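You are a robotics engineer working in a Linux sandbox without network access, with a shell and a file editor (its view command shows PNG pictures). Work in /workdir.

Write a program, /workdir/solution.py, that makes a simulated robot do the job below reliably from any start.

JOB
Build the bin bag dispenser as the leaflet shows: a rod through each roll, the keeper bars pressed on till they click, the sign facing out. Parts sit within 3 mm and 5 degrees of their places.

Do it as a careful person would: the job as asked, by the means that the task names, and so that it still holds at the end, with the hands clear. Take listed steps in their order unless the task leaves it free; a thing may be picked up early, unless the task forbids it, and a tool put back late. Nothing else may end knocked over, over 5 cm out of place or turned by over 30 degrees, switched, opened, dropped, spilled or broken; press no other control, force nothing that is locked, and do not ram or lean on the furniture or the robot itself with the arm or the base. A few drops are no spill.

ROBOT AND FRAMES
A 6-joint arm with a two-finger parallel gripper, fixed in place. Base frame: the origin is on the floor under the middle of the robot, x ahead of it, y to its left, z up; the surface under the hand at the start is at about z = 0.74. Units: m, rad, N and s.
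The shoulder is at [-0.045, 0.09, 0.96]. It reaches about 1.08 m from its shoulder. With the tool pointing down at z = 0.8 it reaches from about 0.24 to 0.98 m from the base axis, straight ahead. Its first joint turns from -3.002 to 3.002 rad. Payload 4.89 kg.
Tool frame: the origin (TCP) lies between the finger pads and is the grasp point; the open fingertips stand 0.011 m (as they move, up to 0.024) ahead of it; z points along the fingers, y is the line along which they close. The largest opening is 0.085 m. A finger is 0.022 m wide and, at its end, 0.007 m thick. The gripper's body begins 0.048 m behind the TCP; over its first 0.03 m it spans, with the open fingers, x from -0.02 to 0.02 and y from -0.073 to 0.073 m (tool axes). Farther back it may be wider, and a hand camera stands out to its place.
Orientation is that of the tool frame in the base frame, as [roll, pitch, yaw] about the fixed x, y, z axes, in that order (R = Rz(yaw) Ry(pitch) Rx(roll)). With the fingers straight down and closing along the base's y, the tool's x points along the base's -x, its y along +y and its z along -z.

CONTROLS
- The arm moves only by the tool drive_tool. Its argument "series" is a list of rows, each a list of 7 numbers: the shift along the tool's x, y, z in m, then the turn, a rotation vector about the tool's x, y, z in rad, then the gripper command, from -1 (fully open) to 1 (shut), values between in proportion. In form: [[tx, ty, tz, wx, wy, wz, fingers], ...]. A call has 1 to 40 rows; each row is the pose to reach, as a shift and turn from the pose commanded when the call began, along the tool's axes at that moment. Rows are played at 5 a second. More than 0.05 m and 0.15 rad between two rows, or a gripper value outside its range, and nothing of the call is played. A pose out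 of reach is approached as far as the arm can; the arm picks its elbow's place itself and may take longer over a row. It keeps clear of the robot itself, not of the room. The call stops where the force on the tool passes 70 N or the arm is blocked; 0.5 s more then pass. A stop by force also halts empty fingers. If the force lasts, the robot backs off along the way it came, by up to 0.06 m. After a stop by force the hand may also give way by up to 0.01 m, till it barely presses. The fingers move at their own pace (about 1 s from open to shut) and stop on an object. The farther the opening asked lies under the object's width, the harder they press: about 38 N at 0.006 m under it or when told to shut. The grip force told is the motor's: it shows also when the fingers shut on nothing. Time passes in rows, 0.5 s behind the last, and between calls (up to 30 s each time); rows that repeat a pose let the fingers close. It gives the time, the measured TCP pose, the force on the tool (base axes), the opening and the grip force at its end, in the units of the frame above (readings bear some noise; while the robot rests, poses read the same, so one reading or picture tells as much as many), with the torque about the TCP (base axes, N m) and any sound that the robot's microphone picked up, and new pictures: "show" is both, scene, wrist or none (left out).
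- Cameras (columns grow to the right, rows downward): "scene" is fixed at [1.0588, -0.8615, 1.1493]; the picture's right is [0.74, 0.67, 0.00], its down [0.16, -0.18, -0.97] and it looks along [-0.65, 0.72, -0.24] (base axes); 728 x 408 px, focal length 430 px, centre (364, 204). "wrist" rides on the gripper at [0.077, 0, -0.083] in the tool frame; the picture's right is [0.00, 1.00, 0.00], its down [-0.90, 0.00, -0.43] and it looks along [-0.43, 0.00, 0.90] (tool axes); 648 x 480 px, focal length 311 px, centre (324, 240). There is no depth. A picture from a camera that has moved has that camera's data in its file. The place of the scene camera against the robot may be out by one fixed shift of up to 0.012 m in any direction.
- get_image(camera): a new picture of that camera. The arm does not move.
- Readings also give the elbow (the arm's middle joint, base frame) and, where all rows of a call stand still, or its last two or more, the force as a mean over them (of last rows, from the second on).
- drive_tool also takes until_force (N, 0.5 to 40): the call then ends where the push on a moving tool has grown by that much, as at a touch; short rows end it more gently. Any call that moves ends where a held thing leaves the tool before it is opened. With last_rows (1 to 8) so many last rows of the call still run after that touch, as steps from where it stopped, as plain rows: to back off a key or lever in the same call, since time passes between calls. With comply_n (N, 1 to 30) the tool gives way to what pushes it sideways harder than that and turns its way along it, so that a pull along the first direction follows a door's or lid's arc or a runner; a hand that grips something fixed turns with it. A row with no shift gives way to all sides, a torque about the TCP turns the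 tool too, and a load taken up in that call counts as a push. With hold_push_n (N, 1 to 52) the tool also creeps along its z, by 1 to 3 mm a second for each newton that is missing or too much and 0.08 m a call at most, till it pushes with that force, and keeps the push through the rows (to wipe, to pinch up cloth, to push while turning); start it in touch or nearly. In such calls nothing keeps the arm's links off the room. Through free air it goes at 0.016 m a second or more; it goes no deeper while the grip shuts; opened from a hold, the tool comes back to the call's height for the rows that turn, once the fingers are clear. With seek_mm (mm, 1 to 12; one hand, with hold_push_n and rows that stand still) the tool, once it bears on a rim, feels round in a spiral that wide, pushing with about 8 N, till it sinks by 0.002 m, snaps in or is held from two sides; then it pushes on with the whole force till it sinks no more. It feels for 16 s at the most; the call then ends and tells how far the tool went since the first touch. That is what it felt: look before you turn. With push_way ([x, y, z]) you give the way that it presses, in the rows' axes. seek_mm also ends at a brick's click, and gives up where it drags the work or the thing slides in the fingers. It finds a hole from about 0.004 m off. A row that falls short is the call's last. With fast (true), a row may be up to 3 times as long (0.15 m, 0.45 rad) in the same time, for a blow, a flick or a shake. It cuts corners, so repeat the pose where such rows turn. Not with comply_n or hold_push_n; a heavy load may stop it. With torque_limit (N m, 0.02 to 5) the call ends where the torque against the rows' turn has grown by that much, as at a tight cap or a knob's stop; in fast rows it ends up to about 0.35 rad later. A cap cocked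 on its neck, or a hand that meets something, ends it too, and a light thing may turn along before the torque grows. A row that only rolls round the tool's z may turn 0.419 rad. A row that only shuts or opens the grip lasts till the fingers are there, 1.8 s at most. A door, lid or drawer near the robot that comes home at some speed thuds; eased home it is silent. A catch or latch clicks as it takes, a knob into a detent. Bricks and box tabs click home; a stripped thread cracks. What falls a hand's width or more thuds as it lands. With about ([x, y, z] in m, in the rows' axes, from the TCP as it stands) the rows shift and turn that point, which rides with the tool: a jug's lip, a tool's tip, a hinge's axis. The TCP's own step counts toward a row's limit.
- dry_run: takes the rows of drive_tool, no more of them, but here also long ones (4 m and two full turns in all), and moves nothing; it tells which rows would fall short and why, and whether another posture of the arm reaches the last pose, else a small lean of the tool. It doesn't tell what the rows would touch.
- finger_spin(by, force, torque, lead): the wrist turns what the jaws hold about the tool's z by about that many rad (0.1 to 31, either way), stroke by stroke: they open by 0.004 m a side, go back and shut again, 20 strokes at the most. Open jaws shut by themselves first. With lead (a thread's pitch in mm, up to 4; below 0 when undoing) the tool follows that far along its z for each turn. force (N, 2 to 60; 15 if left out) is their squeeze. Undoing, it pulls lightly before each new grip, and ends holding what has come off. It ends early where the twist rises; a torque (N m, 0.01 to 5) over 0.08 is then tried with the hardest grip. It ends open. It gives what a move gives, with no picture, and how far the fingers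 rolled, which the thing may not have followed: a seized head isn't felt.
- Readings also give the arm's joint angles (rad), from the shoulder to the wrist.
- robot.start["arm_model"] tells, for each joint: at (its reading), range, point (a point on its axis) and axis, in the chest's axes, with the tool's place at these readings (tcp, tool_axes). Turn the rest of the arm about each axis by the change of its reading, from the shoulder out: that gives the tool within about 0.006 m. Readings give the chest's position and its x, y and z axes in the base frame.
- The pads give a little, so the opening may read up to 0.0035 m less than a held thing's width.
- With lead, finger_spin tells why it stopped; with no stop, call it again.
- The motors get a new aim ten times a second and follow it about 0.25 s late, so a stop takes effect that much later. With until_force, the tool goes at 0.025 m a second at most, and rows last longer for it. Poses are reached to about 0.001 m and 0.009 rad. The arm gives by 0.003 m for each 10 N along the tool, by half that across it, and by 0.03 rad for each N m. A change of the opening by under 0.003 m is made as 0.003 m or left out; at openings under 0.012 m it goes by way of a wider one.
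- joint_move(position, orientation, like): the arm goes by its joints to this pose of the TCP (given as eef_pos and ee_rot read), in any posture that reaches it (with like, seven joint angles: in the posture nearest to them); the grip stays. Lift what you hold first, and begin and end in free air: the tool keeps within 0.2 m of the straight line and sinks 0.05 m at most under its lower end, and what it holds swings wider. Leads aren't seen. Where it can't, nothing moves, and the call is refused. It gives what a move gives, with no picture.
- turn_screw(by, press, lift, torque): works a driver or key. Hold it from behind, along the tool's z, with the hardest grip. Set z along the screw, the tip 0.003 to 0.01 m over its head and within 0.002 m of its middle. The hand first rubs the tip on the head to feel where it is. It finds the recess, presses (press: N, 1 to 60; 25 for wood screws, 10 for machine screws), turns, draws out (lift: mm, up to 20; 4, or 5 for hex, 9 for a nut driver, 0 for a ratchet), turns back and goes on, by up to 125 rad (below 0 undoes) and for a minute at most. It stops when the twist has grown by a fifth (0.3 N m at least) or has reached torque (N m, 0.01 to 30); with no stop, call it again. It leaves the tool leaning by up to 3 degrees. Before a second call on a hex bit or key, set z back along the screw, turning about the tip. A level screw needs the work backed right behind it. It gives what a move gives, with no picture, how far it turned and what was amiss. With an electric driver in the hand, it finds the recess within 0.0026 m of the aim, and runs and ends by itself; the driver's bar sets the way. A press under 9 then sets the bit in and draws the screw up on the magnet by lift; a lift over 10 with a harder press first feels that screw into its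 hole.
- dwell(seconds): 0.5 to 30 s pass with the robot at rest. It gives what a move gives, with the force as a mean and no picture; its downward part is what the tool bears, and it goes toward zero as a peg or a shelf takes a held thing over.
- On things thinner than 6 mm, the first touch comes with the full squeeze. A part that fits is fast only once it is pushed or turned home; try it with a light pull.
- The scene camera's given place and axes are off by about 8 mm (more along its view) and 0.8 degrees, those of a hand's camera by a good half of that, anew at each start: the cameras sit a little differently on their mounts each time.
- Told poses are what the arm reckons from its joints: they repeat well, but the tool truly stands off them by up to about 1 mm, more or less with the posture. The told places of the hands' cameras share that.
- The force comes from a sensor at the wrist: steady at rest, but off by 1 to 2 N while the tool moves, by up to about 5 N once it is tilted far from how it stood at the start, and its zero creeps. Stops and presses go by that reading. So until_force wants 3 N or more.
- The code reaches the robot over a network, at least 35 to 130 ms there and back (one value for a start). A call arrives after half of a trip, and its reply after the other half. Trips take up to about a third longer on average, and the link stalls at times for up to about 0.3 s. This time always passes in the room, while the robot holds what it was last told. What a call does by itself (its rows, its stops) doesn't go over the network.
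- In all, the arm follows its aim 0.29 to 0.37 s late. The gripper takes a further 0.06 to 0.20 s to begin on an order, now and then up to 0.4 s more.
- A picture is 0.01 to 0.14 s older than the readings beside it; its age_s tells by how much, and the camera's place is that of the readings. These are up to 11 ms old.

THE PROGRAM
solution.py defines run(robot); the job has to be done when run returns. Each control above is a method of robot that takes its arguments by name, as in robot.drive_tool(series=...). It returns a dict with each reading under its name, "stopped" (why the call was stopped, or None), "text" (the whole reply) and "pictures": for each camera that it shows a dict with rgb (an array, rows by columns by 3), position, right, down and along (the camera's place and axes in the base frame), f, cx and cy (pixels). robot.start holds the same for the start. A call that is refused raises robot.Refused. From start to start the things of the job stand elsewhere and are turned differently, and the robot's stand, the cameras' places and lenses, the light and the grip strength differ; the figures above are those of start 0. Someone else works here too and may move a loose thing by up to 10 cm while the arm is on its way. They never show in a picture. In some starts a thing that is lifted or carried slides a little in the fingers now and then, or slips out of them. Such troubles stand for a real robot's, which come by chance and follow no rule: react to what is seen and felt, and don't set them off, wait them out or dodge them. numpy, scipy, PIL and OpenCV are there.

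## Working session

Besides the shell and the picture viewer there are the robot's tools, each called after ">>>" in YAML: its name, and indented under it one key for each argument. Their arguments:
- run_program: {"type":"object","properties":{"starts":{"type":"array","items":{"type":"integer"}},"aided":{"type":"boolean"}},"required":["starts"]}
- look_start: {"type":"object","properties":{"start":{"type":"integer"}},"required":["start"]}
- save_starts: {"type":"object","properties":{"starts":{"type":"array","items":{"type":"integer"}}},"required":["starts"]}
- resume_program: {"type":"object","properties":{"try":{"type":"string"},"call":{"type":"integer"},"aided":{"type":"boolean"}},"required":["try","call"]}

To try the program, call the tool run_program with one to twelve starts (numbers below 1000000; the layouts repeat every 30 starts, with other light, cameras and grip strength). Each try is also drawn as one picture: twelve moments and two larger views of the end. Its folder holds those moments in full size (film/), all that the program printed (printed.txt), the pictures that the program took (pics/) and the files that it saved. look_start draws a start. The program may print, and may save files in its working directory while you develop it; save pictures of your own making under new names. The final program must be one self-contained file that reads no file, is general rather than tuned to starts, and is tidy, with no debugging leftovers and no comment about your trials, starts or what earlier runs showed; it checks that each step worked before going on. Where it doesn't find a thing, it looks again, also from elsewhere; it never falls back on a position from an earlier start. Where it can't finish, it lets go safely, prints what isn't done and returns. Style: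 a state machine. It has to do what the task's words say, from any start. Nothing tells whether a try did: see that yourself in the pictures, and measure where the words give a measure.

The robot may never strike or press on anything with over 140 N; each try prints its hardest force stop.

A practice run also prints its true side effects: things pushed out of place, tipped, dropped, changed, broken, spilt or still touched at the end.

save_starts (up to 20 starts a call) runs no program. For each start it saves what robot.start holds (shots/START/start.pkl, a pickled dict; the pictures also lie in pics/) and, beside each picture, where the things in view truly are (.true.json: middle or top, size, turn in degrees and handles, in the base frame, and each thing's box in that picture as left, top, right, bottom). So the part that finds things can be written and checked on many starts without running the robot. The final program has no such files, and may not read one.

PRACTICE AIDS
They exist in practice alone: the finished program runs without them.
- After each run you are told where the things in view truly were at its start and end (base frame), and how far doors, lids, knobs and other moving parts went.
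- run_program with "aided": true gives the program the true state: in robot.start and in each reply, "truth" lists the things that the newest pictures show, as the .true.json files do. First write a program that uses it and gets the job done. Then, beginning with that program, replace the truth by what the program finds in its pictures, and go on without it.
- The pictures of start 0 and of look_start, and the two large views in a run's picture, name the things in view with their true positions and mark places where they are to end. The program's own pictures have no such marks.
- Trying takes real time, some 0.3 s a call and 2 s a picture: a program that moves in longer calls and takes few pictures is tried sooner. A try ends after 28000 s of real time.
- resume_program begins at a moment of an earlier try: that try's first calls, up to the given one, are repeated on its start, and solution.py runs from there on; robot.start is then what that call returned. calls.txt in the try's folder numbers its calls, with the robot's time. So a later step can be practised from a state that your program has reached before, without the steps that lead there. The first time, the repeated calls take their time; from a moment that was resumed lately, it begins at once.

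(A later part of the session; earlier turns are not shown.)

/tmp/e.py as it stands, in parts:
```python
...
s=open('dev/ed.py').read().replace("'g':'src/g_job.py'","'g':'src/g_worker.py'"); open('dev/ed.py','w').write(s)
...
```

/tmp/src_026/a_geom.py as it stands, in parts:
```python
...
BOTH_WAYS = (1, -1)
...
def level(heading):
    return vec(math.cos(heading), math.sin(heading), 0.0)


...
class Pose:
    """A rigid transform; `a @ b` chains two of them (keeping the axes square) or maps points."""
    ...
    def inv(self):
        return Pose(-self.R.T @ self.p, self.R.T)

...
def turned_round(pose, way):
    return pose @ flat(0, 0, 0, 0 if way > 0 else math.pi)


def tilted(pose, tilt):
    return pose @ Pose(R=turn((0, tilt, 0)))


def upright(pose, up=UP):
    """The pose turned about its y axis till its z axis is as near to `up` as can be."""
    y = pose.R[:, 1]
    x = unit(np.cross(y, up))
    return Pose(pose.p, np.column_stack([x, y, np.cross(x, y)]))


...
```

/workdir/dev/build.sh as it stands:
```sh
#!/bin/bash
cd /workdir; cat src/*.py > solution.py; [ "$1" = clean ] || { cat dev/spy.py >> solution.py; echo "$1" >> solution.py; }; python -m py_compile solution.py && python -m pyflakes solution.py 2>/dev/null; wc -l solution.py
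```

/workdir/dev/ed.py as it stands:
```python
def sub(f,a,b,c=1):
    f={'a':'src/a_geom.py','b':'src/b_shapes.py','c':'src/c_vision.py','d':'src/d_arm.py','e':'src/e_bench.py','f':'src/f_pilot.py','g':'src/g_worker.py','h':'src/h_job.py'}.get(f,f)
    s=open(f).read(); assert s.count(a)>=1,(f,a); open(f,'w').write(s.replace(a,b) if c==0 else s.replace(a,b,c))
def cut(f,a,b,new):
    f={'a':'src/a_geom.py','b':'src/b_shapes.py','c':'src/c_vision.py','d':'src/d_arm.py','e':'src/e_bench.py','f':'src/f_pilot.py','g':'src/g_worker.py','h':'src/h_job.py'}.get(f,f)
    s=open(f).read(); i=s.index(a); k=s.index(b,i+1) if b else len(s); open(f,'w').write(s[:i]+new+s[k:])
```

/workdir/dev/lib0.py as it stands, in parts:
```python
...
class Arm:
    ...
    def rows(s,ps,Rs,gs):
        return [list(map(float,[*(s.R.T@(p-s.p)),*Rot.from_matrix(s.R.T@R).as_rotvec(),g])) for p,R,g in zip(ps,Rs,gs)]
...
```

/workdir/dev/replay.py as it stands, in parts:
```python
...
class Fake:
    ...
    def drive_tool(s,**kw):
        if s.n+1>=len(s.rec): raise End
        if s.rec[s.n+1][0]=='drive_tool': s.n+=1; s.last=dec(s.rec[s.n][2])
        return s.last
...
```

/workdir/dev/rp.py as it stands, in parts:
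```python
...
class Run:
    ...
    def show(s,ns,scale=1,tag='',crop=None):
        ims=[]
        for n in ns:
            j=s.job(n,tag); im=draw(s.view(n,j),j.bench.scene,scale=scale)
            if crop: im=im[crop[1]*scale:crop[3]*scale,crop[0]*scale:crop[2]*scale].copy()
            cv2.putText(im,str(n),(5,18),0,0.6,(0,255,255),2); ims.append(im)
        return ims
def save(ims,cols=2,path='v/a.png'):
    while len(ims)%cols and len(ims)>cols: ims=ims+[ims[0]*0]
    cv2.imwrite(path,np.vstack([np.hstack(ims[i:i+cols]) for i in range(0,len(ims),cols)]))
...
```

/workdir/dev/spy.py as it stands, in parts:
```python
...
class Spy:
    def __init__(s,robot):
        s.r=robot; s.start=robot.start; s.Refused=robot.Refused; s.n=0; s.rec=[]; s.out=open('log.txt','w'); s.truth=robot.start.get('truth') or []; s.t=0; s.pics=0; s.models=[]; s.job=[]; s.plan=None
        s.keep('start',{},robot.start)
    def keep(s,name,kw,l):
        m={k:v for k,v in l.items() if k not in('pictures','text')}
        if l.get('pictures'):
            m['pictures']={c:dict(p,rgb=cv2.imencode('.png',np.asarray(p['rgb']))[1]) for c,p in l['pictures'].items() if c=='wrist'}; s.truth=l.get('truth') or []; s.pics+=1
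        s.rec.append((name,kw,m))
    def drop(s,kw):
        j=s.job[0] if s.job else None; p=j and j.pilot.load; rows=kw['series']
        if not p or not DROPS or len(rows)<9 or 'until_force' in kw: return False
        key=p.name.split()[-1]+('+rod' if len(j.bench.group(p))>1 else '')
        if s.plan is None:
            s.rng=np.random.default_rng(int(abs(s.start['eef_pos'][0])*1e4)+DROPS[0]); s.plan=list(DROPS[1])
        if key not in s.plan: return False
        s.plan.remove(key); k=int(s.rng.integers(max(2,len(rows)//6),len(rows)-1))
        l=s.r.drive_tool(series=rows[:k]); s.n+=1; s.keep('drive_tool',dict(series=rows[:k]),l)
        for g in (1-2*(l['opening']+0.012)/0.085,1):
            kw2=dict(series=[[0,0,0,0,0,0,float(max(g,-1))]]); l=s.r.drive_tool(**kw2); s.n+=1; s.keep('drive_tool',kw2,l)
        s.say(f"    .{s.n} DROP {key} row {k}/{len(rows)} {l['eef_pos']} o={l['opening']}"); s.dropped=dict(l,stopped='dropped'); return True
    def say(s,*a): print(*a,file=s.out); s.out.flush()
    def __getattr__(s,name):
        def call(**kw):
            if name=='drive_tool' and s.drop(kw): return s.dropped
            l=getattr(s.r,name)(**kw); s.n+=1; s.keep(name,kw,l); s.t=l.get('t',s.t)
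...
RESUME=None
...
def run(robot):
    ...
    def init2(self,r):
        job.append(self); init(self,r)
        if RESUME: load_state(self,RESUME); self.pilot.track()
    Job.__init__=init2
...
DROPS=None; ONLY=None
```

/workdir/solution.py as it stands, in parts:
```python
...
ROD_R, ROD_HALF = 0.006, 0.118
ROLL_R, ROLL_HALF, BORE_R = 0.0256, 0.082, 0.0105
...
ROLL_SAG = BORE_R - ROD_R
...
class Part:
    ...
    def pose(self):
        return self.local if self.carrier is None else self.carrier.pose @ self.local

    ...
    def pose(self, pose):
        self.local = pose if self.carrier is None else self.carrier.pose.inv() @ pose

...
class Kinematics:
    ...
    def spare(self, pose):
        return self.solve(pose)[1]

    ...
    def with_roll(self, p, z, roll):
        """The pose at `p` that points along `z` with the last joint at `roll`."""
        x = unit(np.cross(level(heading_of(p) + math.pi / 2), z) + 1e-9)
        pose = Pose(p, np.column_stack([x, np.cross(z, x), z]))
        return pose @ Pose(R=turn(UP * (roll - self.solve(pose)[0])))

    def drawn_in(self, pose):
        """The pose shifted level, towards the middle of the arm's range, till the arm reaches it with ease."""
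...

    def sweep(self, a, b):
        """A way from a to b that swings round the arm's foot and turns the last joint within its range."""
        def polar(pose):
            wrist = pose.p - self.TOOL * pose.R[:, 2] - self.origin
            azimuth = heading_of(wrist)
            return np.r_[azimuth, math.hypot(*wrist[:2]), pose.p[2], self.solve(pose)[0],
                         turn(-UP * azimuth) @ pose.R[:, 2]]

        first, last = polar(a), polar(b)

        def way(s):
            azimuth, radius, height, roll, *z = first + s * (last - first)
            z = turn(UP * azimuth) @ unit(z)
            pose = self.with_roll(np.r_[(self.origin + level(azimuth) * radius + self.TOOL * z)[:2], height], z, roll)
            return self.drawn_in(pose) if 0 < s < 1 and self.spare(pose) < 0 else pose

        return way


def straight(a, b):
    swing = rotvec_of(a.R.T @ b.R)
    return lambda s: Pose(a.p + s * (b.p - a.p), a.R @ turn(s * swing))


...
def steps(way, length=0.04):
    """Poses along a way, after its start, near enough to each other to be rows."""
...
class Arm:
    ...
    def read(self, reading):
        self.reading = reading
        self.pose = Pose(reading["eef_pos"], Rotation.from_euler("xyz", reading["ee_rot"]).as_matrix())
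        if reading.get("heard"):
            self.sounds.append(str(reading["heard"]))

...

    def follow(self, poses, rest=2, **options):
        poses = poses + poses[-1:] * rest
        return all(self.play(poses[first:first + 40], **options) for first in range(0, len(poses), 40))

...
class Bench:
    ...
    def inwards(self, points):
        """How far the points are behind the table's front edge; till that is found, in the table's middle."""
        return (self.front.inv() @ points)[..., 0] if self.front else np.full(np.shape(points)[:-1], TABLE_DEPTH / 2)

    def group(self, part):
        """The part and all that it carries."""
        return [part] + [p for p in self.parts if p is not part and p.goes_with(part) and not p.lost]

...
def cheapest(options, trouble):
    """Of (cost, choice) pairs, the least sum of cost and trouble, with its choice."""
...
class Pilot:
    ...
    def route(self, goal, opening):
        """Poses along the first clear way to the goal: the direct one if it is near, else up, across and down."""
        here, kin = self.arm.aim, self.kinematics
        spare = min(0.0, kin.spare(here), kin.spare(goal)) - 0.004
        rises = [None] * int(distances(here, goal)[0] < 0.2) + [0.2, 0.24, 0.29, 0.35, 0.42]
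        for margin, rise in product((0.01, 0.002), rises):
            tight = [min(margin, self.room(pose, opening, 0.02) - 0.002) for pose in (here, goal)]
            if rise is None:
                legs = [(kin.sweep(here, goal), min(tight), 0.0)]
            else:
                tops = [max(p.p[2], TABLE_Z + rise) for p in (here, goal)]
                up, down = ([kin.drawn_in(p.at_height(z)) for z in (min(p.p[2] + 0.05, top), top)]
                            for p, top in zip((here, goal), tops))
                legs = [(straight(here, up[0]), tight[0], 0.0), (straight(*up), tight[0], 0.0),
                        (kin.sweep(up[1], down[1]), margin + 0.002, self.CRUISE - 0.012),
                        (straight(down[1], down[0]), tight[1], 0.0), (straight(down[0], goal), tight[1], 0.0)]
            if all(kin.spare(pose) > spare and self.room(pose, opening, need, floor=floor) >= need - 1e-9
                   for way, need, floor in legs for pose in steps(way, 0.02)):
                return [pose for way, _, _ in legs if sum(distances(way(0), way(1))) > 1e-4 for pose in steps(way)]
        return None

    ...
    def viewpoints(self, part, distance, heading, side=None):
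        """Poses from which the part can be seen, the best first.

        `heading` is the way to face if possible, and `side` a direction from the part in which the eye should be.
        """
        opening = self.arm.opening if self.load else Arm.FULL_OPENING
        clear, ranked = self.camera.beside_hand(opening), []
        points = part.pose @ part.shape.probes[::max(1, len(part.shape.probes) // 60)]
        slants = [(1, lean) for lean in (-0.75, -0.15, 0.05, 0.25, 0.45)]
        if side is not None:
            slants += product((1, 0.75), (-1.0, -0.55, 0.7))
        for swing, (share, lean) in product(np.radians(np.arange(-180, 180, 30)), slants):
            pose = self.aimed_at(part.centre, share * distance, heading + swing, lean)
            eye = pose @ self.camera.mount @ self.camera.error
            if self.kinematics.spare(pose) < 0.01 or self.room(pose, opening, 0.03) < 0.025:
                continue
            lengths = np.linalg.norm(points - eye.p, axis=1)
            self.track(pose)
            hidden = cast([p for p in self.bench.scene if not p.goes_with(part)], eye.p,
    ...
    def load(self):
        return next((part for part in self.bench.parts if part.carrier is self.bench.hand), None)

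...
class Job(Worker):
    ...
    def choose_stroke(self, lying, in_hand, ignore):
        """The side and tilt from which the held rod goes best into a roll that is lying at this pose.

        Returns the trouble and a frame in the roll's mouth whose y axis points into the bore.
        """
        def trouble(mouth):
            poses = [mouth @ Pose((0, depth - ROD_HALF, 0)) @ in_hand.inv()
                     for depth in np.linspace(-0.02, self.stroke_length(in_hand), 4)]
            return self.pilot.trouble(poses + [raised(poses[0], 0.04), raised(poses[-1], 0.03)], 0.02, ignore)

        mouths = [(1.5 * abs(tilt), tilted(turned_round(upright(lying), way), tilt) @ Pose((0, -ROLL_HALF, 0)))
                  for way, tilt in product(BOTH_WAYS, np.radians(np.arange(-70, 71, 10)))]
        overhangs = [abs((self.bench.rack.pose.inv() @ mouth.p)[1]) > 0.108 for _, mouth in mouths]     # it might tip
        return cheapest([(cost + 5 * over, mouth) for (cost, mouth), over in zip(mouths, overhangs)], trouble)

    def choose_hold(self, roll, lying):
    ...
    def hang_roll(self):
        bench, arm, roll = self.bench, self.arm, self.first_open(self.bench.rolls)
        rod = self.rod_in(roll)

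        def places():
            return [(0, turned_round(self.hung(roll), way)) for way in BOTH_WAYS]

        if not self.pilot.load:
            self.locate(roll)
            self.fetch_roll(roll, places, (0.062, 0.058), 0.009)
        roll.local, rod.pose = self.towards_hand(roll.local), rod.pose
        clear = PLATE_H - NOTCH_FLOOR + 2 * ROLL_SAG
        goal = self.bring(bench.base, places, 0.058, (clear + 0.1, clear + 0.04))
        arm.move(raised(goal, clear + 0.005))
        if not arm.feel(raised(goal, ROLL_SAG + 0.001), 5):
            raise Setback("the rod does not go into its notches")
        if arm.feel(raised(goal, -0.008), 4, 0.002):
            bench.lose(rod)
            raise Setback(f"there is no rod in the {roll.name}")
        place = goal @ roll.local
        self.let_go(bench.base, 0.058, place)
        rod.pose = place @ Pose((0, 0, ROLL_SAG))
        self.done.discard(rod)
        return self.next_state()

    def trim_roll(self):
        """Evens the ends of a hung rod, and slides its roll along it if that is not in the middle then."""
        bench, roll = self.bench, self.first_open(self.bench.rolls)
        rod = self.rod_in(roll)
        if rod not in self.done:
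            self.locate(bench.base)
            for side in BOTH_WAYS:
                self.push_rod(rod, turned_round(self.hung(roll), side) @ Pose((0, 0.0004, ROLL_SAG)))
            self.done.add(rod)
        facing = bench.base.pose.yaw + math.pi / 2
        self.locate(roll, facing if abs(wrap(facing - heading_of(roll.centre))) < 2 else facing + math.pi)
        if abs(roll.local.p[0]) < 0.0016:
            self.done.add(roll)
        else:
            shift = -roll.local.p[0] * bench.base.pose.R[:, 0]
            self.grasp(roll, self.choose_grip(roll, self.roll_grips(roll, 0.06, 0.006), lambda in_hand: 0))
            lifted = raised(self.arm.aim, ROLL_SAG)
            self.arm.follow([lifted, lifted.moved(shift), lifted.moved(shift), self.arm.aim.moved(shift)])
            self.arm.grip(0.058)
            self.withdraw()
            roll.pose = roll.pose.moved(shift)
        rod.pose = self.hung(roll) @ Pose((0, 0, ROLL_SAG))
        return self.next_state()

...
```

```bash
cd /workdir; cat > /tmp/e1.py <<'EOF'
exec(open('dev/ed.py').read())
sub('d','''            pose = self.with_roll(np.r_[(self.origin + level(azimuth) * radius + self.TOOL * z)[:2], height], z, roll)
            return self.drawn_in(pose) if 0 < s < 1 and self.spare(pose) < 0 else pose
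''','''            wrist = self.origin + level(azimuth) * (radius - shortcut * math.sin(math.pi * s))
            return self.with_roll(np.r_[(wrist + self.TOOL * z)[:2], height], z, roll)
''')
sub('d','''    def sweep(self, a, b):
        """A way from a to b that swings round the arm's foot and turns the last joint within its range."""''',
'''    def sweep(self, a, b, shortcut=0.0):
        """A way from a to b that swings round the arm's foot and turns the last joint within its range.

        Halfway, it is nearer to the foot by `shortcut`.
        """''')
sub('f','''        for margin, rise in product((0.01, 0.002), rises):''','''        for margin, shortcut, rise in product((0.01, 0.002), (0.0, 0.05), rises):''')
sub('f','kin.sweep(up[1], down[1]), margin','kin.sweep(up[1], down[1], shortcut), margin')
sub('d','''    def follow(self, poses, rest=2, **options):
        poses = poses + poses[-1:] * rest
''','''    def follow(self, poses, rest=2, **options):
        poses = [row for a, b in zip([self.aim] + poses, poses) for row in steps(straight(a, b), 0.045)] + poses[-1:] * rest
''')
sub('f','''            if side is not None:
                merit += 10 *''','''            if self.load:
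                merit -= 3 * self.bench.over_edge(pose @ self.load.local @ self.load.shape.middle)
            if side is not None:
                merit += 10 *''')
sub('e','''    def group(self, part):''','''    def over_edge(self, point):
        """How likely, from 0 to 1, a thing that falls from this point is to end on the floor."""
        return float(np.clip(1 - self.inwards(point) / 0.1, 0, 1))

    def group(self, part):''')
sub('h','''        mouths = [(1.5 * abs(tilt), tilted(turned_round(upright(lying), way), tilt) @ Pose((0, -ROLL_HALF, 0)))
                  for way, tilt in product(BOTH_WAYS, np.radians(np.arange(-70, 71, 10)))]
        overhangs = [abs((self.bench.rack.pose.inv() @ mouth.p)[1]) > 0.108 for _, mouth in mouths]     # it might tip
        return cheapest([(cost + 5 * over, mouth) for (cost, mouth), over in zip(mouths, overhangs)], trouble)
''','''        mouths = []
        for way in BOTH_WAYS:
            mouth = turned_round(upright(lying), way) @ Pose((0, -ROLL_HALF, 0))
            might_tip = abs((self.bench.rack.pose.inv() @ mouth.p)[1]) > 0.108
            risk = 5 * might_tip + self.bench.over_edge(mouth @ (0, -ROD_HALF, 0))
            mouths += [(risk + 1.5 * abs(tilt), tilted(mouth, tilt)) for tilt in np.radians(np.arange(-70, 71, 10))]
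        return cheapest(mouths, trouble)
''')
sub('h','Pose((0, 0.0004, ROLL_SAG))','Pose((0, 0, ROLL_SAG))')
cut('dev/spy.py','    def drop(s,kw):','    def say(s','''    def drop(s,kw):
        j=s.job[0] if s.job else None; p=j and j.pilot.load; rows=kw['series']
        if not p: s.left=None
        if not p or not DROPS or 'until_force' in kw or j.arm.asked: return False
        key=p.name.split()[-1]+('+rod' if len(j.bench.group(p))>1 else '')
        if s.plan is None:
            s.rng=np.random.default_rng(int(abs(s.start['eef_pos'][0])*1e4)+DROPS[0]); s.plan=list(DROPS[1])
        if key not in s.plan: return False
        if s.left is None: s.left=int(s.rng.integers(*(DROPS[2] if len(DROPS)>2 else (8,24))))
        if s.left>=len(rows): s.left-=len(rows); return False
        s.plan.remove(key); k=max(s.left,1); s.left=None
        l=s.r.drive_tool(series=rows[:k]); s.n+=1; s.keep('drive_tool',dict(series=rows[:k]),l)
        for g in (1-2*(l['opening']+0.012)/0.085,1):
            kw2=dict(series=[[0,0,0,0,0,0,float(max(g,-1))]]); l=s.r.drive_tool(**kw2); s.n+=1; s.keep('drive_tool',kw2,l)
        s.say(f"    .{s.n} DROP {key} row {k}/{len(rows)} {l['eef_pos']} o={l['opening']}"); s.dropped=dict(l,stopped='dropped'); return True
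''')
sub('dev/spy.py','s.plan=None\n','s.plan=None; s.left=None\n')
EOF
python /tmp/e1.py; cat src/a_geom.py | sed -n 1,106p; dev/build.sh "DROPS=(1,['roll']); ONLY=lambda j,p: p is j.bench.rolls[0]"; grep -n "State.INSPECT if" solution.py
```

```text
import math
from collections import Counter, namedtuple
from enum import Enum
from functools import cached_property, lru_cache
from itertools import islice, product

import cv2
import numpy as np
from scipy.ndimage import distance_transform_edt
from scipy.spatial.transform import Rotation

UP = np.array([0.0, 0.0, 1.0])
EYE = np.eye(3)
BOTH_WAYS = (1, -1)


# ---------------------------------------------------------------- geometry

def vec(*values):
    return np.array(values, float)


def unit(v):
    return np.asarray(v, float) / np.linalg.norm(v)


def level(heading):
    return vec(math.cos(heading), math.sin(heading), 0.0)


def heading_of(v):
    return math.atan2(v[1], v[0])


def wrap(angle):
    return (angle + math.pi) % (2 * math.pi) - math.pi


def turn(rotvec):
    return cv2.Rodrigues(np.asarray(rotvec, float))[0]


def rotvec_of(R):
    return Rotation.from_matrix(R).as_rotvec()


class Pose:
    """A rigid transform; `a @ b` chains two of them (keeping the axes square) or maps points."""

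    def __init__(self, p=(0, 0, 0), R=EYE):
        self.p, self.R = np.array(p, float), np.array(R, float)

    def __matmul__(self, other):
        if isinstance(other, Pose):
            R = self.R @ other.R
            return Pose(self.p + self.R @ other.p, R @ (1.5 * EYE - 0.5 * R.T @ R))
        return np.asarray(other, float) @ self.R.T + self.p

    def inv(self):
        return Pose(-self.R.T @ self.p, self.R.T)

    def moved(self, shift):
        return Pose(self.p + shift, self.R)

    def at_height(self, z):
        return Pose((self.p[0], self.p[1], z), self.R)

    @property
    def yaw(self):
        return heading_of(self.R[:, 0])


def flat(x, y, z, yaw=0.0):
    return Pose((x, y, z), turn(UP * yaw))


def turned_round(pose, way):
    return pose @ flat(0, 0, 0, 0 if way > 0 else math.pi)


def tilted(pose, tilt):
    return pose @ Pose(R=turn((0, tilt, 0)))


def upright(pose, up=UP):
    """The pose turned about its y axis till its z axis is as near to `up` as can be."""
    y = pose.R[:, 1]
    x = unit(np.cross(y, up))
    return Pose(pose.p, np.column_stack([x, y, np.cross(x, y)]))


def hand_axes(heading, lean=0.0):
    """Tool axes with the fingers down, leaning towards `heading`, the camera behind them."""
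    ahead = level(heading)
    z = ahead * math.sin(lean) - UP * math.cos(lean)
    x = -ahead * math.cos(lean) - UP * math.sin(lean)
    return np.column_stack([x, np.cross(z, x), z])


FINGER_HALF = 0.0114     # half the width of a finger, near its tip


def tips_ahead(opening):
    """How far the fingertips stand ahead of the TCP at this opening."""
    return math.sqrt(0.0575 ** 2 - (opening / 2 - 0.0057) ** 2) - 0.033

2535 solution.py
1810:        return State.INSPECT if bench.sign in self.done else State.SIGN
```

```bash
cd /workdir; cat > /tmp/e1.py <<'EOF'
exec(open('dev/ed.py').read())
sub('dev/spy.py','''        if RESUME: load_state''','''        if ONLY and not ONLY(self,self.bench.sign): self.done.add(self.bench.sign)
        if RESUME: load_state''')
EOF
python /tmp/e1.py; dev/build.sh "DROPS=(1,['roll','rod','roll+rod']); ONLY=lambda j,p: p is j.bench.rolls[0] or p in j.bench.plates"; cp -r src /tmp/src_029
```

```text
2536 solution.py
```

>>> run_program:
  starts: [1,2,3,8,9,13,14,17]
  aided: true

```text
start 1: the program ran to its end; ended at 541 s after 249 calls; force stops 0; side effects: bd roll blue was dropped, not set down; bd rod1 was dropped, not set down; picture: runs/029_start1/film.png
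truly, at the start (base frame, m): dispenser base middle [0.573, 0.537, 0.752], turned -49.0 degrees; side plate middle [0.68, 0.407, 0.779], turned -37.0 degrees; side plate middle [0.716, 0.38, 0.779], turned -37.0 degrees; rod middle [0.314, 0.68, 0.76], turned -44.0 degrees; black bag roll middle [0.314, 0.803, 0.822], turned 112.0 degrees; rod middle [0.342, 0.652, 0.76], turned -44.0 degrees; green bag roll middle [0.468, 0.777, 0.822], turned 82.0 degrees; rod middle [0.371, 0.624, 0.76], turned -44.0 degrees; blue bag roll middle [0.211, 0.688, 0.822], turned -38.0 degrees; colour sign middle [0.753, 0.353, 0.764], turned -127.0 degrees; keeper bar middle [0.774, 0.286, 0.748], turned -45.0 degrees; keeper bar middle [0.811, 0.233, 0.748], turned -29.0 degrees; plate rack middle [0.716, 0.38, 0.75], turned -37.0 degrees
truly, at the end (base frame, m): dispenser base middle [0.573, 0.537, 0.752], turned -49.0 degrees; side plate middle [0.644, 0.472, 0.781], turned -48.0 degrees; side plate middle [0.518, 0.615, 0.781], turned -49.0 degrees; rod middle [0.313, 0.681, 0.76], turned -44.0 degrees; black bag roll middle [0.314, 0.803, 0.822], turned 112.0 degrees; rod middle [0.634, 0.591, 0.796], turned -139.0 degrees; green bag roll middle [0.468, 0.777, 0.822], turned 82.0 degrees; rod middle [0.372, 0.624, 0.76], turned 136.0 degrees; blue bag roll middle [0.635, 0.591, 0.792], turned -139.0 degrees; colour sign middle [0.755, 0.352, 0.764], turned -127.0 degrees; keeper bar middle [0.774, 0.286, 0.748], turned -45.0 degrees; keeper bar middle [0.811, 0.233, 0.748], turned -29.0 degrees; dispenser leaflet middle [0.734, 0.732, 0.873], turned -46.0 degrees; plate rack middle [0.719, 0.379, 0.75], turned -37.0 degrees
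Setback while trying to lay a roll in the rack: the part has slipped out of the fingers.
Setback while trying to thread a rod into the roll: the part has slipped out of the fingers.
Setback while trying to hang the roll in its notches: the part has slipped out of the fingers.
Not done: green roll, black roll, keeper bar, keeper bar.

start 2: the program ran to its end; ended at 225 s after 104 calls; force stops 0; side effects: none; picture: runs/029_start2/film.png
truly, at the start (base frame, m): dispenser base middle [0.449, 0.497, 0.752], turned -36.0 degrees; side plate middle [0.571, 0.354, 0.779], turned -42.0 degrees; side plate middle [0.605, 0.324, 0.779], turned -42.0 degrees; rod middle [0.287, 0.69, 0.76], turned -47.0 degrees; black bag roll middle [0.162, 0.746, 0.822], turned 136.0 degrees; rod middle [0.315, 0.661, 0.76], turned -47.0 degrees; green bag roll middle [0.269, 0.915, 0.822], turned 10.0 degrees; rod middle [0.342, 0.631, 0.76], turned -47.0 degrees; blue bag roll middle [0.067, 0.7, 0.822], turned 100.0 degrees; colour sign middle [0.639, 0.294, 0.764], turned -132.0 degrees; keeper bar middle [0.671, 0.235, 0.748], turned 140.0 degrees; keeper bar middle [0.714, 0.178, 0.748], turned 128.0 degrees; rod rest middle [0.315, 0.66, 0.751], turned 43.0 degrees
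truly, at the end (base frame, m): dispenser base middle [0.449, 0.497, 0.752], turned -36.0 degrees; side plate middle [0.533, 0.45, 0.781], turned -36.0 degrees; side plate middle [0.379, 0.56, 0.781], turned -36.0 degrees; rod middle [0.287, 0.69, 0.76], turned -47.0 degrees; black bag roll middle [0.162, 0.746, 0.822], turned 136.0 degrees; rod middle [0.314, 0.661, 0.76], turned -47.0 degrees; green bag roll middle [0.269, 0.915, 0.822], turned 10.0 degrees; rod middle [0.344, 0.63, 0.76], turned 133.0 degrees; blue bag roll middle [0.388, 0.629, 0.78], turned 164.0 degrees; colour sign middle [0.639, 0.294, 0.764], turned -132.0 degrees; keeper bar middle [0.671, 0.235, 0.748], turned 140.0 degrees; keeper bar middle [0.714, 0.178, 0.748], turned 128.0 degrees; dispenser leaflet middle [0.628, 0.749, 0.873], turned -49.0 degrees; rod rest middle [0.315, 0.66, 0.751], turned 43.0 degrees
Setback while trying to lay a roll in the rack: the part has slipped out of the fingers.
Setback while trying to lay a roll in the rack: there is no room to take the blue roll.
Setback while trying to lay a roll in the rack: there is no room to take the blue roll.
Setback while trying to lay a roll in the rack: there is no room to take the blue roll.
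Setback while trying to lay a roll in the rack: there is no room to take the blue roll.
Setback while trying to lay a roll in the rack: there is no room to take the blue roll.
Setback while trying to lay a roll in the rack: there is no room to take the blue roll.
Not done: blue roll, green roll, black roll, keeper bar, keeper bar.

start 3: the program ran to its end; ended at 221 s after 104 calls; force stops 0; side effects: none; picture: runs/029_start3/film.png
truly, at the start (base frame, m): dispenser base middle [0.456, 0.56, 0.752], turned -56.0 degrees; side plate middle [0.575, 0.433, 0.779], turned -44.0 degrees; side plate middle [0.608, 0.402, 0.779], turned -44.0 degrees; rod middle [0.264, 0.745, 0.76], turned -42.0 degrees; black bag roll middle [0.145, 0.755, 0.822], turned 38.0 degrees; rod middle [0.293, 0.718, 0.76], turned -42.0 degrees; green bag roll middle [0.245, 0.902, 0.822], turned -72.0 degrees; rod middle [0.323, 0.692, 0.76], turned -42.0 degrees; blue bag roll middle [0.104, 0.836, 0.822], turned 149.0 degrees; colour sign middle [0.64, 0.371, 0.764], turned -134.0 degrees; keeper bar middle [0.706, 0.328, 0.748], turned -42.0 degrees; keeper bar middle [0.721, 0.28, 0.748], turned 138.0 degrees; plate rack middle [0.608, 0.402, 0.75], turned -44.0 degrees
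truly, at the end (base frame, m): dispenser base middle [0.456, 0.56, 0.752], turned -56.0 degrees; side plate middle [0.517, 0.487, 0.781], turned -56.0 degrees; side plate middle [0.412, 0.645, 0.781], turned -56.0 degrees; rod middle [0.265, 0.744, 0.76], turned 137.0 degrees; black bag roll middle [0.145, 0.753, 0.822], turned 35.0 degrees; rod middle [0.294, 0.718, 0.76], turned -43.0 degrees; green bag roll middle [0.246, 0.906, 0.822], turned -74.0 degrees; rod middle [0.323, 0.691, 0.76], turned -43.0 degrees; blue bag roll middle [0.237, 0.855, 0.766], turned 82.0 degrees; colour sign middle [0.64, 0.371, 0.764], turned -134.0 degrees; keeper bar middle [0.706, 0.328, 0.748], turned -42.0 degrees; keeper bar middle [0.721, 0.28, 0.748], turned 138.0 degrees; rod rest middle [0.295, 0.717, 0.751], turned 48.0 degrees; notepad middle [0.113, 0.955, 0.75], turned -35.0 degrees; slide clicker middle [0.018, 0.866, 0.749], turned -49.0 degrees; earbud case middle [0.018, 0.993, 0.751], turned -53.0 degrees
Setback while trying to lay a roll in the rack: the part has slipped out of the fingers.
Setback while trying to lay a roll in the rack: there is no room to take the blue roll.
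Setback while trying to lay a roll in the rack: there is no room to take the blue roll.
Setback while trying to lay a roll in the rack: there is no room to take the blue roll.
Setback while trying to lay a roll in the rack: there is no room to take the blue roll.
Setback while trying to lay a roll in the rack: there is no room to take the blue roll.
Setback while trying to lay a roll in the rack: there is no room to take the blue roll.
Not done: blue roll, green roll, black roll, keeper bar, keeper bar.

start 8: the program ran to its end; ended at 455 s after 207 calls; force stops 0; side effects: bd rod1 was dropped, not set down; bd roll blue was dropped, not set down; picture: runs/029_start8/film.png
truly, at the start (base frame, m): dispenser base middle [0.424, 0.315, 0.752], turned -41.0 degrees; side plate middle [0.562, 0.21, 0.779], turned -39.0 degrees; side plate middle [0.597, 0.182, 0.779], turned -39.0 degrees; rod middle [0.245, 0.483, 0.76], turned -40.0 degrees; black bag roll middle [0.205, 0.55, 0.822], turned -18.0 degrees; rod middle [0.276, 0.457, 0.76], turned -40.0 degrees; green bag roll middle [0.273, 0.641, 0.822], turned 113.0 degrees; rod middle [0.306, 0.432, 0.76], turned -40.0 degrees; blue bag roll middle [0.124, 0.608, 0.822], turned 82.0 degrees; colour sign middle [0.632, 0.153, 0.764], turned -129.0 degrees; keeper bar middle [0.754, 0.181, 0.748], turned 142.0 degrees; keeper bar middle [0.699, 0.014, 0.748], turned -28.0 degrees; plate rack middle [0.597, 0.182, 0.75], turned -39.0 degrees; dispenser leaflet middle [0.663, 0.488, 0.873], turned -37.0 degrees; rod rest middle [0.276, 0.457, 0.751], turned 50.0 degrees
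truly, at the end (base frame, m): dispenser base middle [0.424, 0.315, 0.752], turned -41.0 degrees; side plate middle [0.502, 0.26, 0.781], turned -41.0 degrees; side plate middle [0.359, 0.385, 0.781], turned -41.0 degrees; rod middle [0.245, 0.483, 0.76], turned -40.0 degrees; black bag roll middle [0.205, 0.55, 0.822], turned -18.0 degrees; rod middle [0.566, 0.28, 0.762], turned -41.0 degrees; green bag roll middle [0.273, 0.641, 0.822], turned 113.0 degrees; rod middle [0.306, 0.432, 0.76], turned -40.0 degrees; blue bag roll middle [0.563, 0.277, 0.766], turned 139.0 degrees; colour sign middle [0.632, 0.153, 0.764], turned -129.0 degrees; keeper bar middle [0.754, 0.181, 0.748], turned 142.0 degrees; keeper bar middle [0.699, 0.014, 0.748], turned -28.0 degrees; dispenser leaflet middle [0.663, 0.488, 0.873], turned -37.0 degrees; plate rack middle [0.598, 0.181, 0.75], turned -40.0 degrees
Setback while trying to lay a roll in the rack: the part has slipped out of the fingers.
Setback while trying to thread a rod into the roll: the part has slipped out of the fingers.
Setback while trying to hang the roll in its notches: the part has slipped out of the fingers.
Setback while trying to lay a roll in the rack: there is no room to take the blue roll.
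Setback while trying to lay a roll in the rack: there is no room to take the blue roll.
Setback while trying to lay a roll in the rack: there is no room to take the blue roll.
Setback while trying to lay a roll in the rack: there is no room to take the blue roll.
Setback while trying to lay a roll in the rack: there is no room to take the blue roll.
Not done: blue roll, green roll, black roll, keeper bar, keeper bar.

start 9: the program ran to its end; ended at 239 s after 110 calls; force stops 0; side effects: none; picture: runs/029_start9/film.png
truly, at the start (base frame, m): dispenser base middle [0.527, 0.509, 0.752], turned -39.0 degrees; side plate middle [0.617, 0.339, 0.779], turned -56.0 degrees; side plate middle [0.642, 0.302, 0.779], turned -56.0 degrees; rod middle [0.301, 0.682, 0.76], turned -38.0 degrees; black bag roll middle [0.133, 0.669, 0.822], turned 104.0 degrees; rod middle [0.332, 0.657, 0.76], turned -38.0 degrees; green bag roll middle [0.414, 0.875, 0.822], turned 92.0 degrees; rod middle [0.364, 0.632, 0.76], turned -38.0 degrees; blue bag roll middle [0.26, 0.814, 0.822], turned 4.0 degrees; colour sign middle [0.667, 0.265, 0.764], turned -146.0 degrees; keeper bar middle [0.711, 0.206, 0.748], turned -45.0 degrees; keeper bar middle [0.878, 0.24, 0.748], turned 113.0 degrees; rod rest middle [0.333, 0.656, 0.751], turned 52.0 degrees
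truly, at the end (base frame, m): dispenser base middle [0.527, 0.509, 0.752], turned -39.0 degrees; side plate middle [0.608, 0.458, 0.781], turned -39.0 degrees; side plate middle [0.46, 0.577, 0.781], turned -39.0 degrees; rod middle [0.301, 0.682, 0.76], turned -38.0 degrees; black bag roll middle [0.133, 0.669, 0.822], turned 104.0 degrees; rod middle [0.332, 0.657, 0.76], turned -38.0 degrees; green bag roll middle [0.414, 0.875, 0.822], turned 92.0 degrees; rod middle [0.364, 0.632, 0.76], turned -38.0 degrees; blue bag roll middle [0.435, 1.01, 0.766], turned -151.0 degrees; colour sign middle [0.667, 0.265, 0.764], turned -146.0 degrees; keeper bar middle [0.711, 0.206, 0.748], turned -45.0 degrees; keeper bar middle [0.878, 0.24, 0.748], turned 113.0 degrees; notepad middle [0.183, 0.885, 0.75], turned -36.0 degrees; rod rest middle [0.333, 0.656, 0.751], turned 52.0 degrees; mint tin middle [0.152, 0.986, 0.749], turned -39.0 degrees
Setback while trying to lay a roll in the rack: the part has slipped out of the fingers.
Setback while trying to lay a roll in the rack: there is no room to take the blue roll.
Setback while trying to lay a roll in the rack: there is no room to take the blue roll.
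Setback while trying to lay a roll in the rack: there is no room to take the blue roll.
Setback while trying to lay a roll in the rack: there is no room to take the blue roll.
Setback while trying to lay a roll in the rack: there is no room to take the blue roll.
Setback while trying to lay a roll in the rack: there is no room to take the blue roll.
Not done: blue roll, green roll, black roll, keeper bar, keeper bar.

start 13: the program ran to its end; ended at 360 s after 167 calls; force stops 0; side effects: none; picture: runs/029_start13/film.png
truly, at the start (base frame, m): dispenser base middle [0.465, 0.446, 0.752], turned 47.0 degrees; side plate middle [0.613, 0.32, 0.779], turned -42.0 degrees; side plate middle [0.647, 0.29, 0.779], turned -42.0 degrees; rod middle [0.332, 0.668, 0.76], turned -51.0 degrees; black bag roll middle [0.262, 0.711, 0.822], turned 47.0 degrees; rod middle [0.357, 0.637, 0.76], turned -51.0 degrees; green bag roll middle [0.205, 0.659, 0.822], turned -32.0 degrees; rod middle [0.382, 0.606, 0.76], turned -51.0 degrees; blue bag roll middle [0.334, 0.798, 0.822], turned 60.0 degrees; colour sign middle [0.68, 0.26, 0.764], turned -132.0 degrees; keeper bar middle [0.767, 0.275, 0.748], turned -45.0 degrees; keeper bar middle [0.75, 0.177, 0.748], turned -39.0 degrees; plate rack middle [0.647, 0.29, 0.75], turned -42.0 degrees
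truly, at the end (base frame, m): dispenser base middle [0.465, 0.446, 0.752], turned 47.0 degrees; side plate middle [0.522, 0.523, 0.781], turned 47.0 degrees; side plate middle [0.392, 0.384, 0.781], turned 47.0 degrees; black bag roll middle [0.262, 0.711, 0.822], turned 47.0 degrees; green bag roll middle [0.205, 0.659, 0.822], turned -32.0 degrees; blue bag roll middle [0.394, 0.965, 0.766], turned -20.0 degrees; colour sign middle [0.68, 0.26, 0.764], turned -132.0 degrees; keeper bar middle [0.767, 0.275, 0.748], turned -45.0 degrees; keeper bar middle [0.75, 0.177, 0.748], turned -39.0 degrees; notepad middle [0.184, 0.884, 0.75], turned -35.0 degrees; mint tin middle [0.152, 0.986, 0.749], turned -39.0 degrees; slide clicker middle [0.088, 0.795, 0.749], turned -49.0 degrees; earbud case middle [0.088, 0.923, 0.751], turned -53.0 degrees
Setback while trying to stand a side plate in its channel: the part has slipped out of the fingers.
Setback while trying to stand a side plate in its channel: the part has slipped out of the fingers.
Setback while trying to stand a side plate in its channel: the part has slipped out of the fingers.
Setback while trying to lay a roll in the rack: the part has slipped out of the fingers.
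Setback while trying to lay a roll in the rack: there is no room to take the blue roll.
Setback while trying to lay a roll in the rack: there is no room to take the blue roll.
Setback while trying to lay a roll in the rack: there is no room to take the blue roll.
Setback while trying to lay a roll in the rack: there is no room to take the blue roll.
Setback while trying to lay a roll in the rack: there is no room to take the blue roll.
Setback while trying to lay a roll in the rack: there is no room to take the blue roll.
Not done: blue roll, green roll, black roll, keeper bar, keeper bar.

start 14: the program ran to its end; ended at 494 s after 211 calls; force stops 0; side effects: none; picture: runs/029_start14/film.png
truly, at the start (base frame, m): dispenser base middle [0.485, 0.381, 0.752], turned -135.0 degrees; side plate middle [0.631, 0.293, 0.779], turned -48.0 degrees; side plate middle [0.661, 0.259, 0.779], turned -48.0 degrees; rod middle [0.308, 0.559, 0.76], turned -43.0 degrees; black bag roll middle [0.341, 0.729, 0.822], turned 174.0 degrees; rod middle [0.337, 0.531, 0.76], turned -43.0 degrees; green bag roll middle [0.204, 0.705, 0.822], turned 134.0 degrees; rod middle [0.366, 0.504, 0.76], turned -43.0 degrees; blue bag roll middle [0.164, 0.582, 0.822], turned -92.0 degrees; colour sign middle [0.691, 0.226, 0.764], turned -138.0 degrees; keeper bar middle [0.846, 0.136, 0.748], turned -36.0 degrees; keeper bar middle [0.716, 0.156, 0.748], turned 144.0 degrees; plate rack middle [0.661, 0.259, 0.75], turned -48.0 degrees
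truly, at the end (base frame, m): dispenser base middle [0.485, 0.381, 0.752], turned -135.0 degrees; side plate middle [0.426, 0.306, 0.781], turned -135.0 degrees; side plate middle [0.559, 0.441, 0.781], turned -135.0 degrees; rod middle [0.308, 0.558, 0.76], turned -43.0 degrees; black bag roll middle [0.341, 0.729, 0.822], turned 174.0 degrees; rod middle [0.543, 0.323, 0.796], turned -45.0 degrees; green bag roll middle [0.204, 0.705, 0.822], turned 134.0 degrees; rod middle [0.366, 0.504, 0.76], turned -43.0 degrees; blue bag roll middle [0.544, 0.323, 0.792], turned -45.0 degrees; colour sign middle [0.692, 0.226, 0.764], turned -138.0 degrees; keeper bar middle [0.846, 0.136, 0.748], turned -36.0 degrees; keeper bar middle [0.716, 0.156, 0.748], turned 144.0 degrees; rod rest middle [0.338, 0.531, 0.751], turned 47.0 degrees; plate rack middle [0.662, 0.259, 0.75], turned -48.0 degrees; dispenser leaflet middle [0.691, 0.558, 0.873], turned -46.0 degrees
Setback while trying to lay a roll in the rack: the part has slipped out of the fingers.
Setback while trying to thread a rod into the roll: the part has slipped out of the fingers.
Not done: green roll, black roll, keeper bar, keeper bar.

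start 17: the program ran to its end; ended at 794 s after 341 calls; force stops 0; side effects: bd rod1 was dropped, not set down; bd roll blue was dropped, not set down; picture: runs/029_start17/film.png
truly, at the start (base frame, m): dispenser base middle [0.439, 0.502, 0.752], turned -48.0 degrees; side plate middle [0.626, 0.43, 0.779], turned -59.0 degrees; side plate middle [0.649, 0.392, 0.779], turned -59.0 degrees; rod middle [0.274, 0.689, 0.76], turned -57.0 degrees; black bag roll middle [0.178, 0.782, 0.822], turned 141.0 degrees; rod middle [0.295, 0.655, 0.76], turned -57.0 degrees; green bag roll middle [0.315, 0.917, 0.822], turned 152.0 degrees; rod middle [0.317, 0.621, 0.76], turned -57.0 degrees; blue bag roll middle [0.124, 0.674, 0.822], turned 114.0 degrees; colour sign middle [0.672, 0.353, 0.764], turned -149.0 degrees; keeper bar middle [0.741, 0.316, 0.748], turned -38.0 degrees; keeper bar middle [0.709, 0.186, 0.748], turned -34.0 degrees
truly, at the end (base frame, m): dispenser base middle [0.439, 0.502, 0.752], turned -48.0 degrees; side plate middle [0.51, 0.438, 0.781], turned -48.0 degrees; side plate middle [0.383, 0.58, 0.781], turned -48.0 degrees; rod middle [0.499, 0.557, 0.796], turned 42.0 degrees; black bag roll middle [0.178, 0.782, 0.822], turned 141.0 degrees; rod middle [0.537, 0.418, 0.746], turned -46.0 degrees; green bag roll middle [0.315, 0.917, 0.822], turned 152.0 degrees; rod middle [0.317, 0.621, 0.76], turned -57.0 degrees; blue bag roll middle [0.499, 0.556, 0.792], turned -138.0 degrees; colour sign middle [0.672, 0.353, 0.764], turned -149.0 degrees; keeper bar middle [0.741, 0.316, 0.748], turned -38.0 degrees; keeper bar middle [0.709, 0.186, 0.748], turned -34.0 degrees; plate rack middle [0.649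, 0.392, 0.75], turned -59.0 degrees; dispenser leaflet middle [0.644, 0.727, 0.873], turned -43.0 degrees; rod rest middle [0.296, 0.654, 0.751], turned 33.0 degrees
Setback while trying to lay a roll in the rack: the part has slipped out of the fingers.
Setback while trying to thread a rod into the roll: the part has slipped out of the fingers.
Setback while trying to hang the roll in its notches: the part has slipped out of the fingers.
Not done: side plate, green roll, black roll, keeper bar, keeper bar.
```

```bash
cd /workdir; for s in 2 3 8 9 13 17; do echo "-- $s"; dev/lg 29_$s | grep "DROP\|fallen" | cut -c1-140; done; cat > /tmp/t2.py <<'EOF'
exec(open('dev/rp.py').read())
ims=[]
for r in ('29_2','29_3','29_8','29_9','29_13'):
    R=Run(r); n=[m[0] for m in R.models if m[1]=='seen blue roll'][-1]; ims+=R.show([n],tag='seen')
R=Run('29_17'); n=[m[0] for m in R.models if m[1]=='seen base'][-1]; ims+=R.show([n],tag='seen')
save([cv2.resize(i[:400],None,fx=.8,fy=.8,interpolation=cv2.INTER_AREA) for i in ims],3)
EOF
python /tmp/t2.py
```

```text
-- 2
    .81 DROP roll row 13/30 [0.3449, 0.5664, 1.0902] o=0.0
  fallen#90 blue roll True heap [0.389 0.628 0.78 ] [ 0.11 -0.18  0.98] err [-1.0, 0.1, 0.2] tilt 80
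-- 3
    .81 DROP roll row 15/35 [0.1033, 0.8325, 1.0892] o=0.0
  fallen#90 blue roll True heap [0.236 0.855 0.767] [0.02 0.   1.  ] err [0.2, 0.8, 0.8] tilt 90
-- 8
    .87 DROP roll row 14/32 [0.3718, 0.4365, 1.09] o=0.0
  fallen#96 blue roll True heap [0.497 0.367 0.806] [-0.16  0.44  0.89] err [-0.2, 0.4, 0.1] tilt 115
    .128 DROP rod row 9/27 [0.2927, 0.4572, 1.09] o=0.0
  fallen#137 rod True rod rest [0.305 0.492 0.759] [0. 0. 1.] err [-0.6, -1.0, -0.7] tilt 90
    .186 DROP roll+rod row 7/19 [0.5584, 0.251, 0.9802] o=0.0
  fallen#195 rod False blue roll [0.563 0.276 0.762] [-0.1   0.01  0.99] err [-0.3, 4.7, -0.4] tilt 90
  fallen#195 blue roll True heap [0.563 0.277 0.766] [ 0.1  -0.01  0.99] err [0.3, -0.3, 0.1] tilt 90
-- 9
    .87 DROP roll row 6/29 [0.2755, 0.7575, 1.0899] o=0.0
  fallen#96 blue roll True heap [0.435 1.009 0.767] [-0.11 -0.01  0.99] err [-0.9, -0.5, 0.7] tilt 90
-- 13
  fallen#43 side plate True plate rack [0.611 0.318 0.779] [0. 0. 1.] err [-0.1, -0.1, 0.1] tilt 0
  fallen#62 side plate True plate rack [0.61  0.316 0.779] [-0. -0.  1.] err [0.4, -0.5, 0.1] tilt 0
  fallen#103 side plate True plate rack [0.646 0.289 0.779] [-0. -0.  1.] err [-0.2, 0.2, 0.1] tilt 0
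    .144 DROP roll row 2/29 [0.3393, 0.7958, 0.9868] o=0.0
  fallen#153 blue roll True heap [0.395 0.965 0.766] [0.05 0.   1.  ] err [-0.8, -0.4, 0.2] tilt 90
-- 17
    .87 DROP roll row 6/28 [0.156, 0.6659, 1.0901] o=0.0
  fallen#96 blue roll True table [0.159 0.694 0.822] [ 0. -1.  0.] err [-0.8, -0.0, 0.1] tilt 0
    .128 DROP rod row 16/24 [0.5262, 0.5329, 1.0908] o=0.0
  fallen#137 rod False heap [0.538 0.559 0.77 ] [ 0.19 -0.54  0.82] err [-23.9, 99.7, 100.4] tilt 90
  fallen#145 rod False heap [0.538 0.559 0.77 ] [ 0.19 -0.54  0.82] err [-23.9, 99.7, 100.4] tilt 90
  fallen#161 rod False heap [0.538 0.559 0.77 ] [ 0.19 -0.54  0.82] err [-23.9, 99.7, 100.4] tilt 90
    .210 DROP roll+rod row 12/21 [0.5514, 0.5008, 0.9803] o=0.0
  fallen#219 rod False blue roll [0.465 0.531 0.77 ] [0.01 0.   1.  ] err [-0.9, -35.6, 0.7] tilt 90
  fallen#219 blue roll True heap [0.465 0.531 0.774] [-0.01 -0.    1.  ] err [1.0, 0.6, 1.1] tilt 90
  fallen#227 rod False heap [0.538 0.559 0.77 ] [ 0.19 -0.54  0.82] err [61.3, 12.4, -4.4] tilt 90
  fallen#235 rod False heap [0.538 0.559 0.77 ] [ 0.19 -0.54  0.82] err [61.3, 12.4, -4.4] tilt 90
  fallen#251 rod False heap [0.538 0.559 0.77 ] [ 0.19 -0.54  0.82] err [61.3, 12.4, -4.4] tilt 90
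```

```bash
cd /workdir && wc -l src/*.py && cat dev/build.sh && ls runs | tail -12
```

```text
   106 src/a_geom.py
   298 src/b_shapes.py
   534 src/c_vision.py
   170 src/d_arm.py
   226 src/e_bench.py
   182 src/f_pilot.py
   223 src/g_worker.py
   684 src/h_job.py
  2423 total
#!/bin/bash
cd /workdir; cat src/*.py > solution.py; [ "$1" = clean ] || { cat dev/spy.py >> solution.py; echo "$1" >> solution.py; }; python -m py_compile solution.py && python -m pyflakes solution.py 2>/dev/null; wc -l solution.py
028_start25
028_start27
028_start28
028_start7
029_start1
029_start13
029_start14
029_start17
029_start2
029_start3
029_start8
029_start9
```

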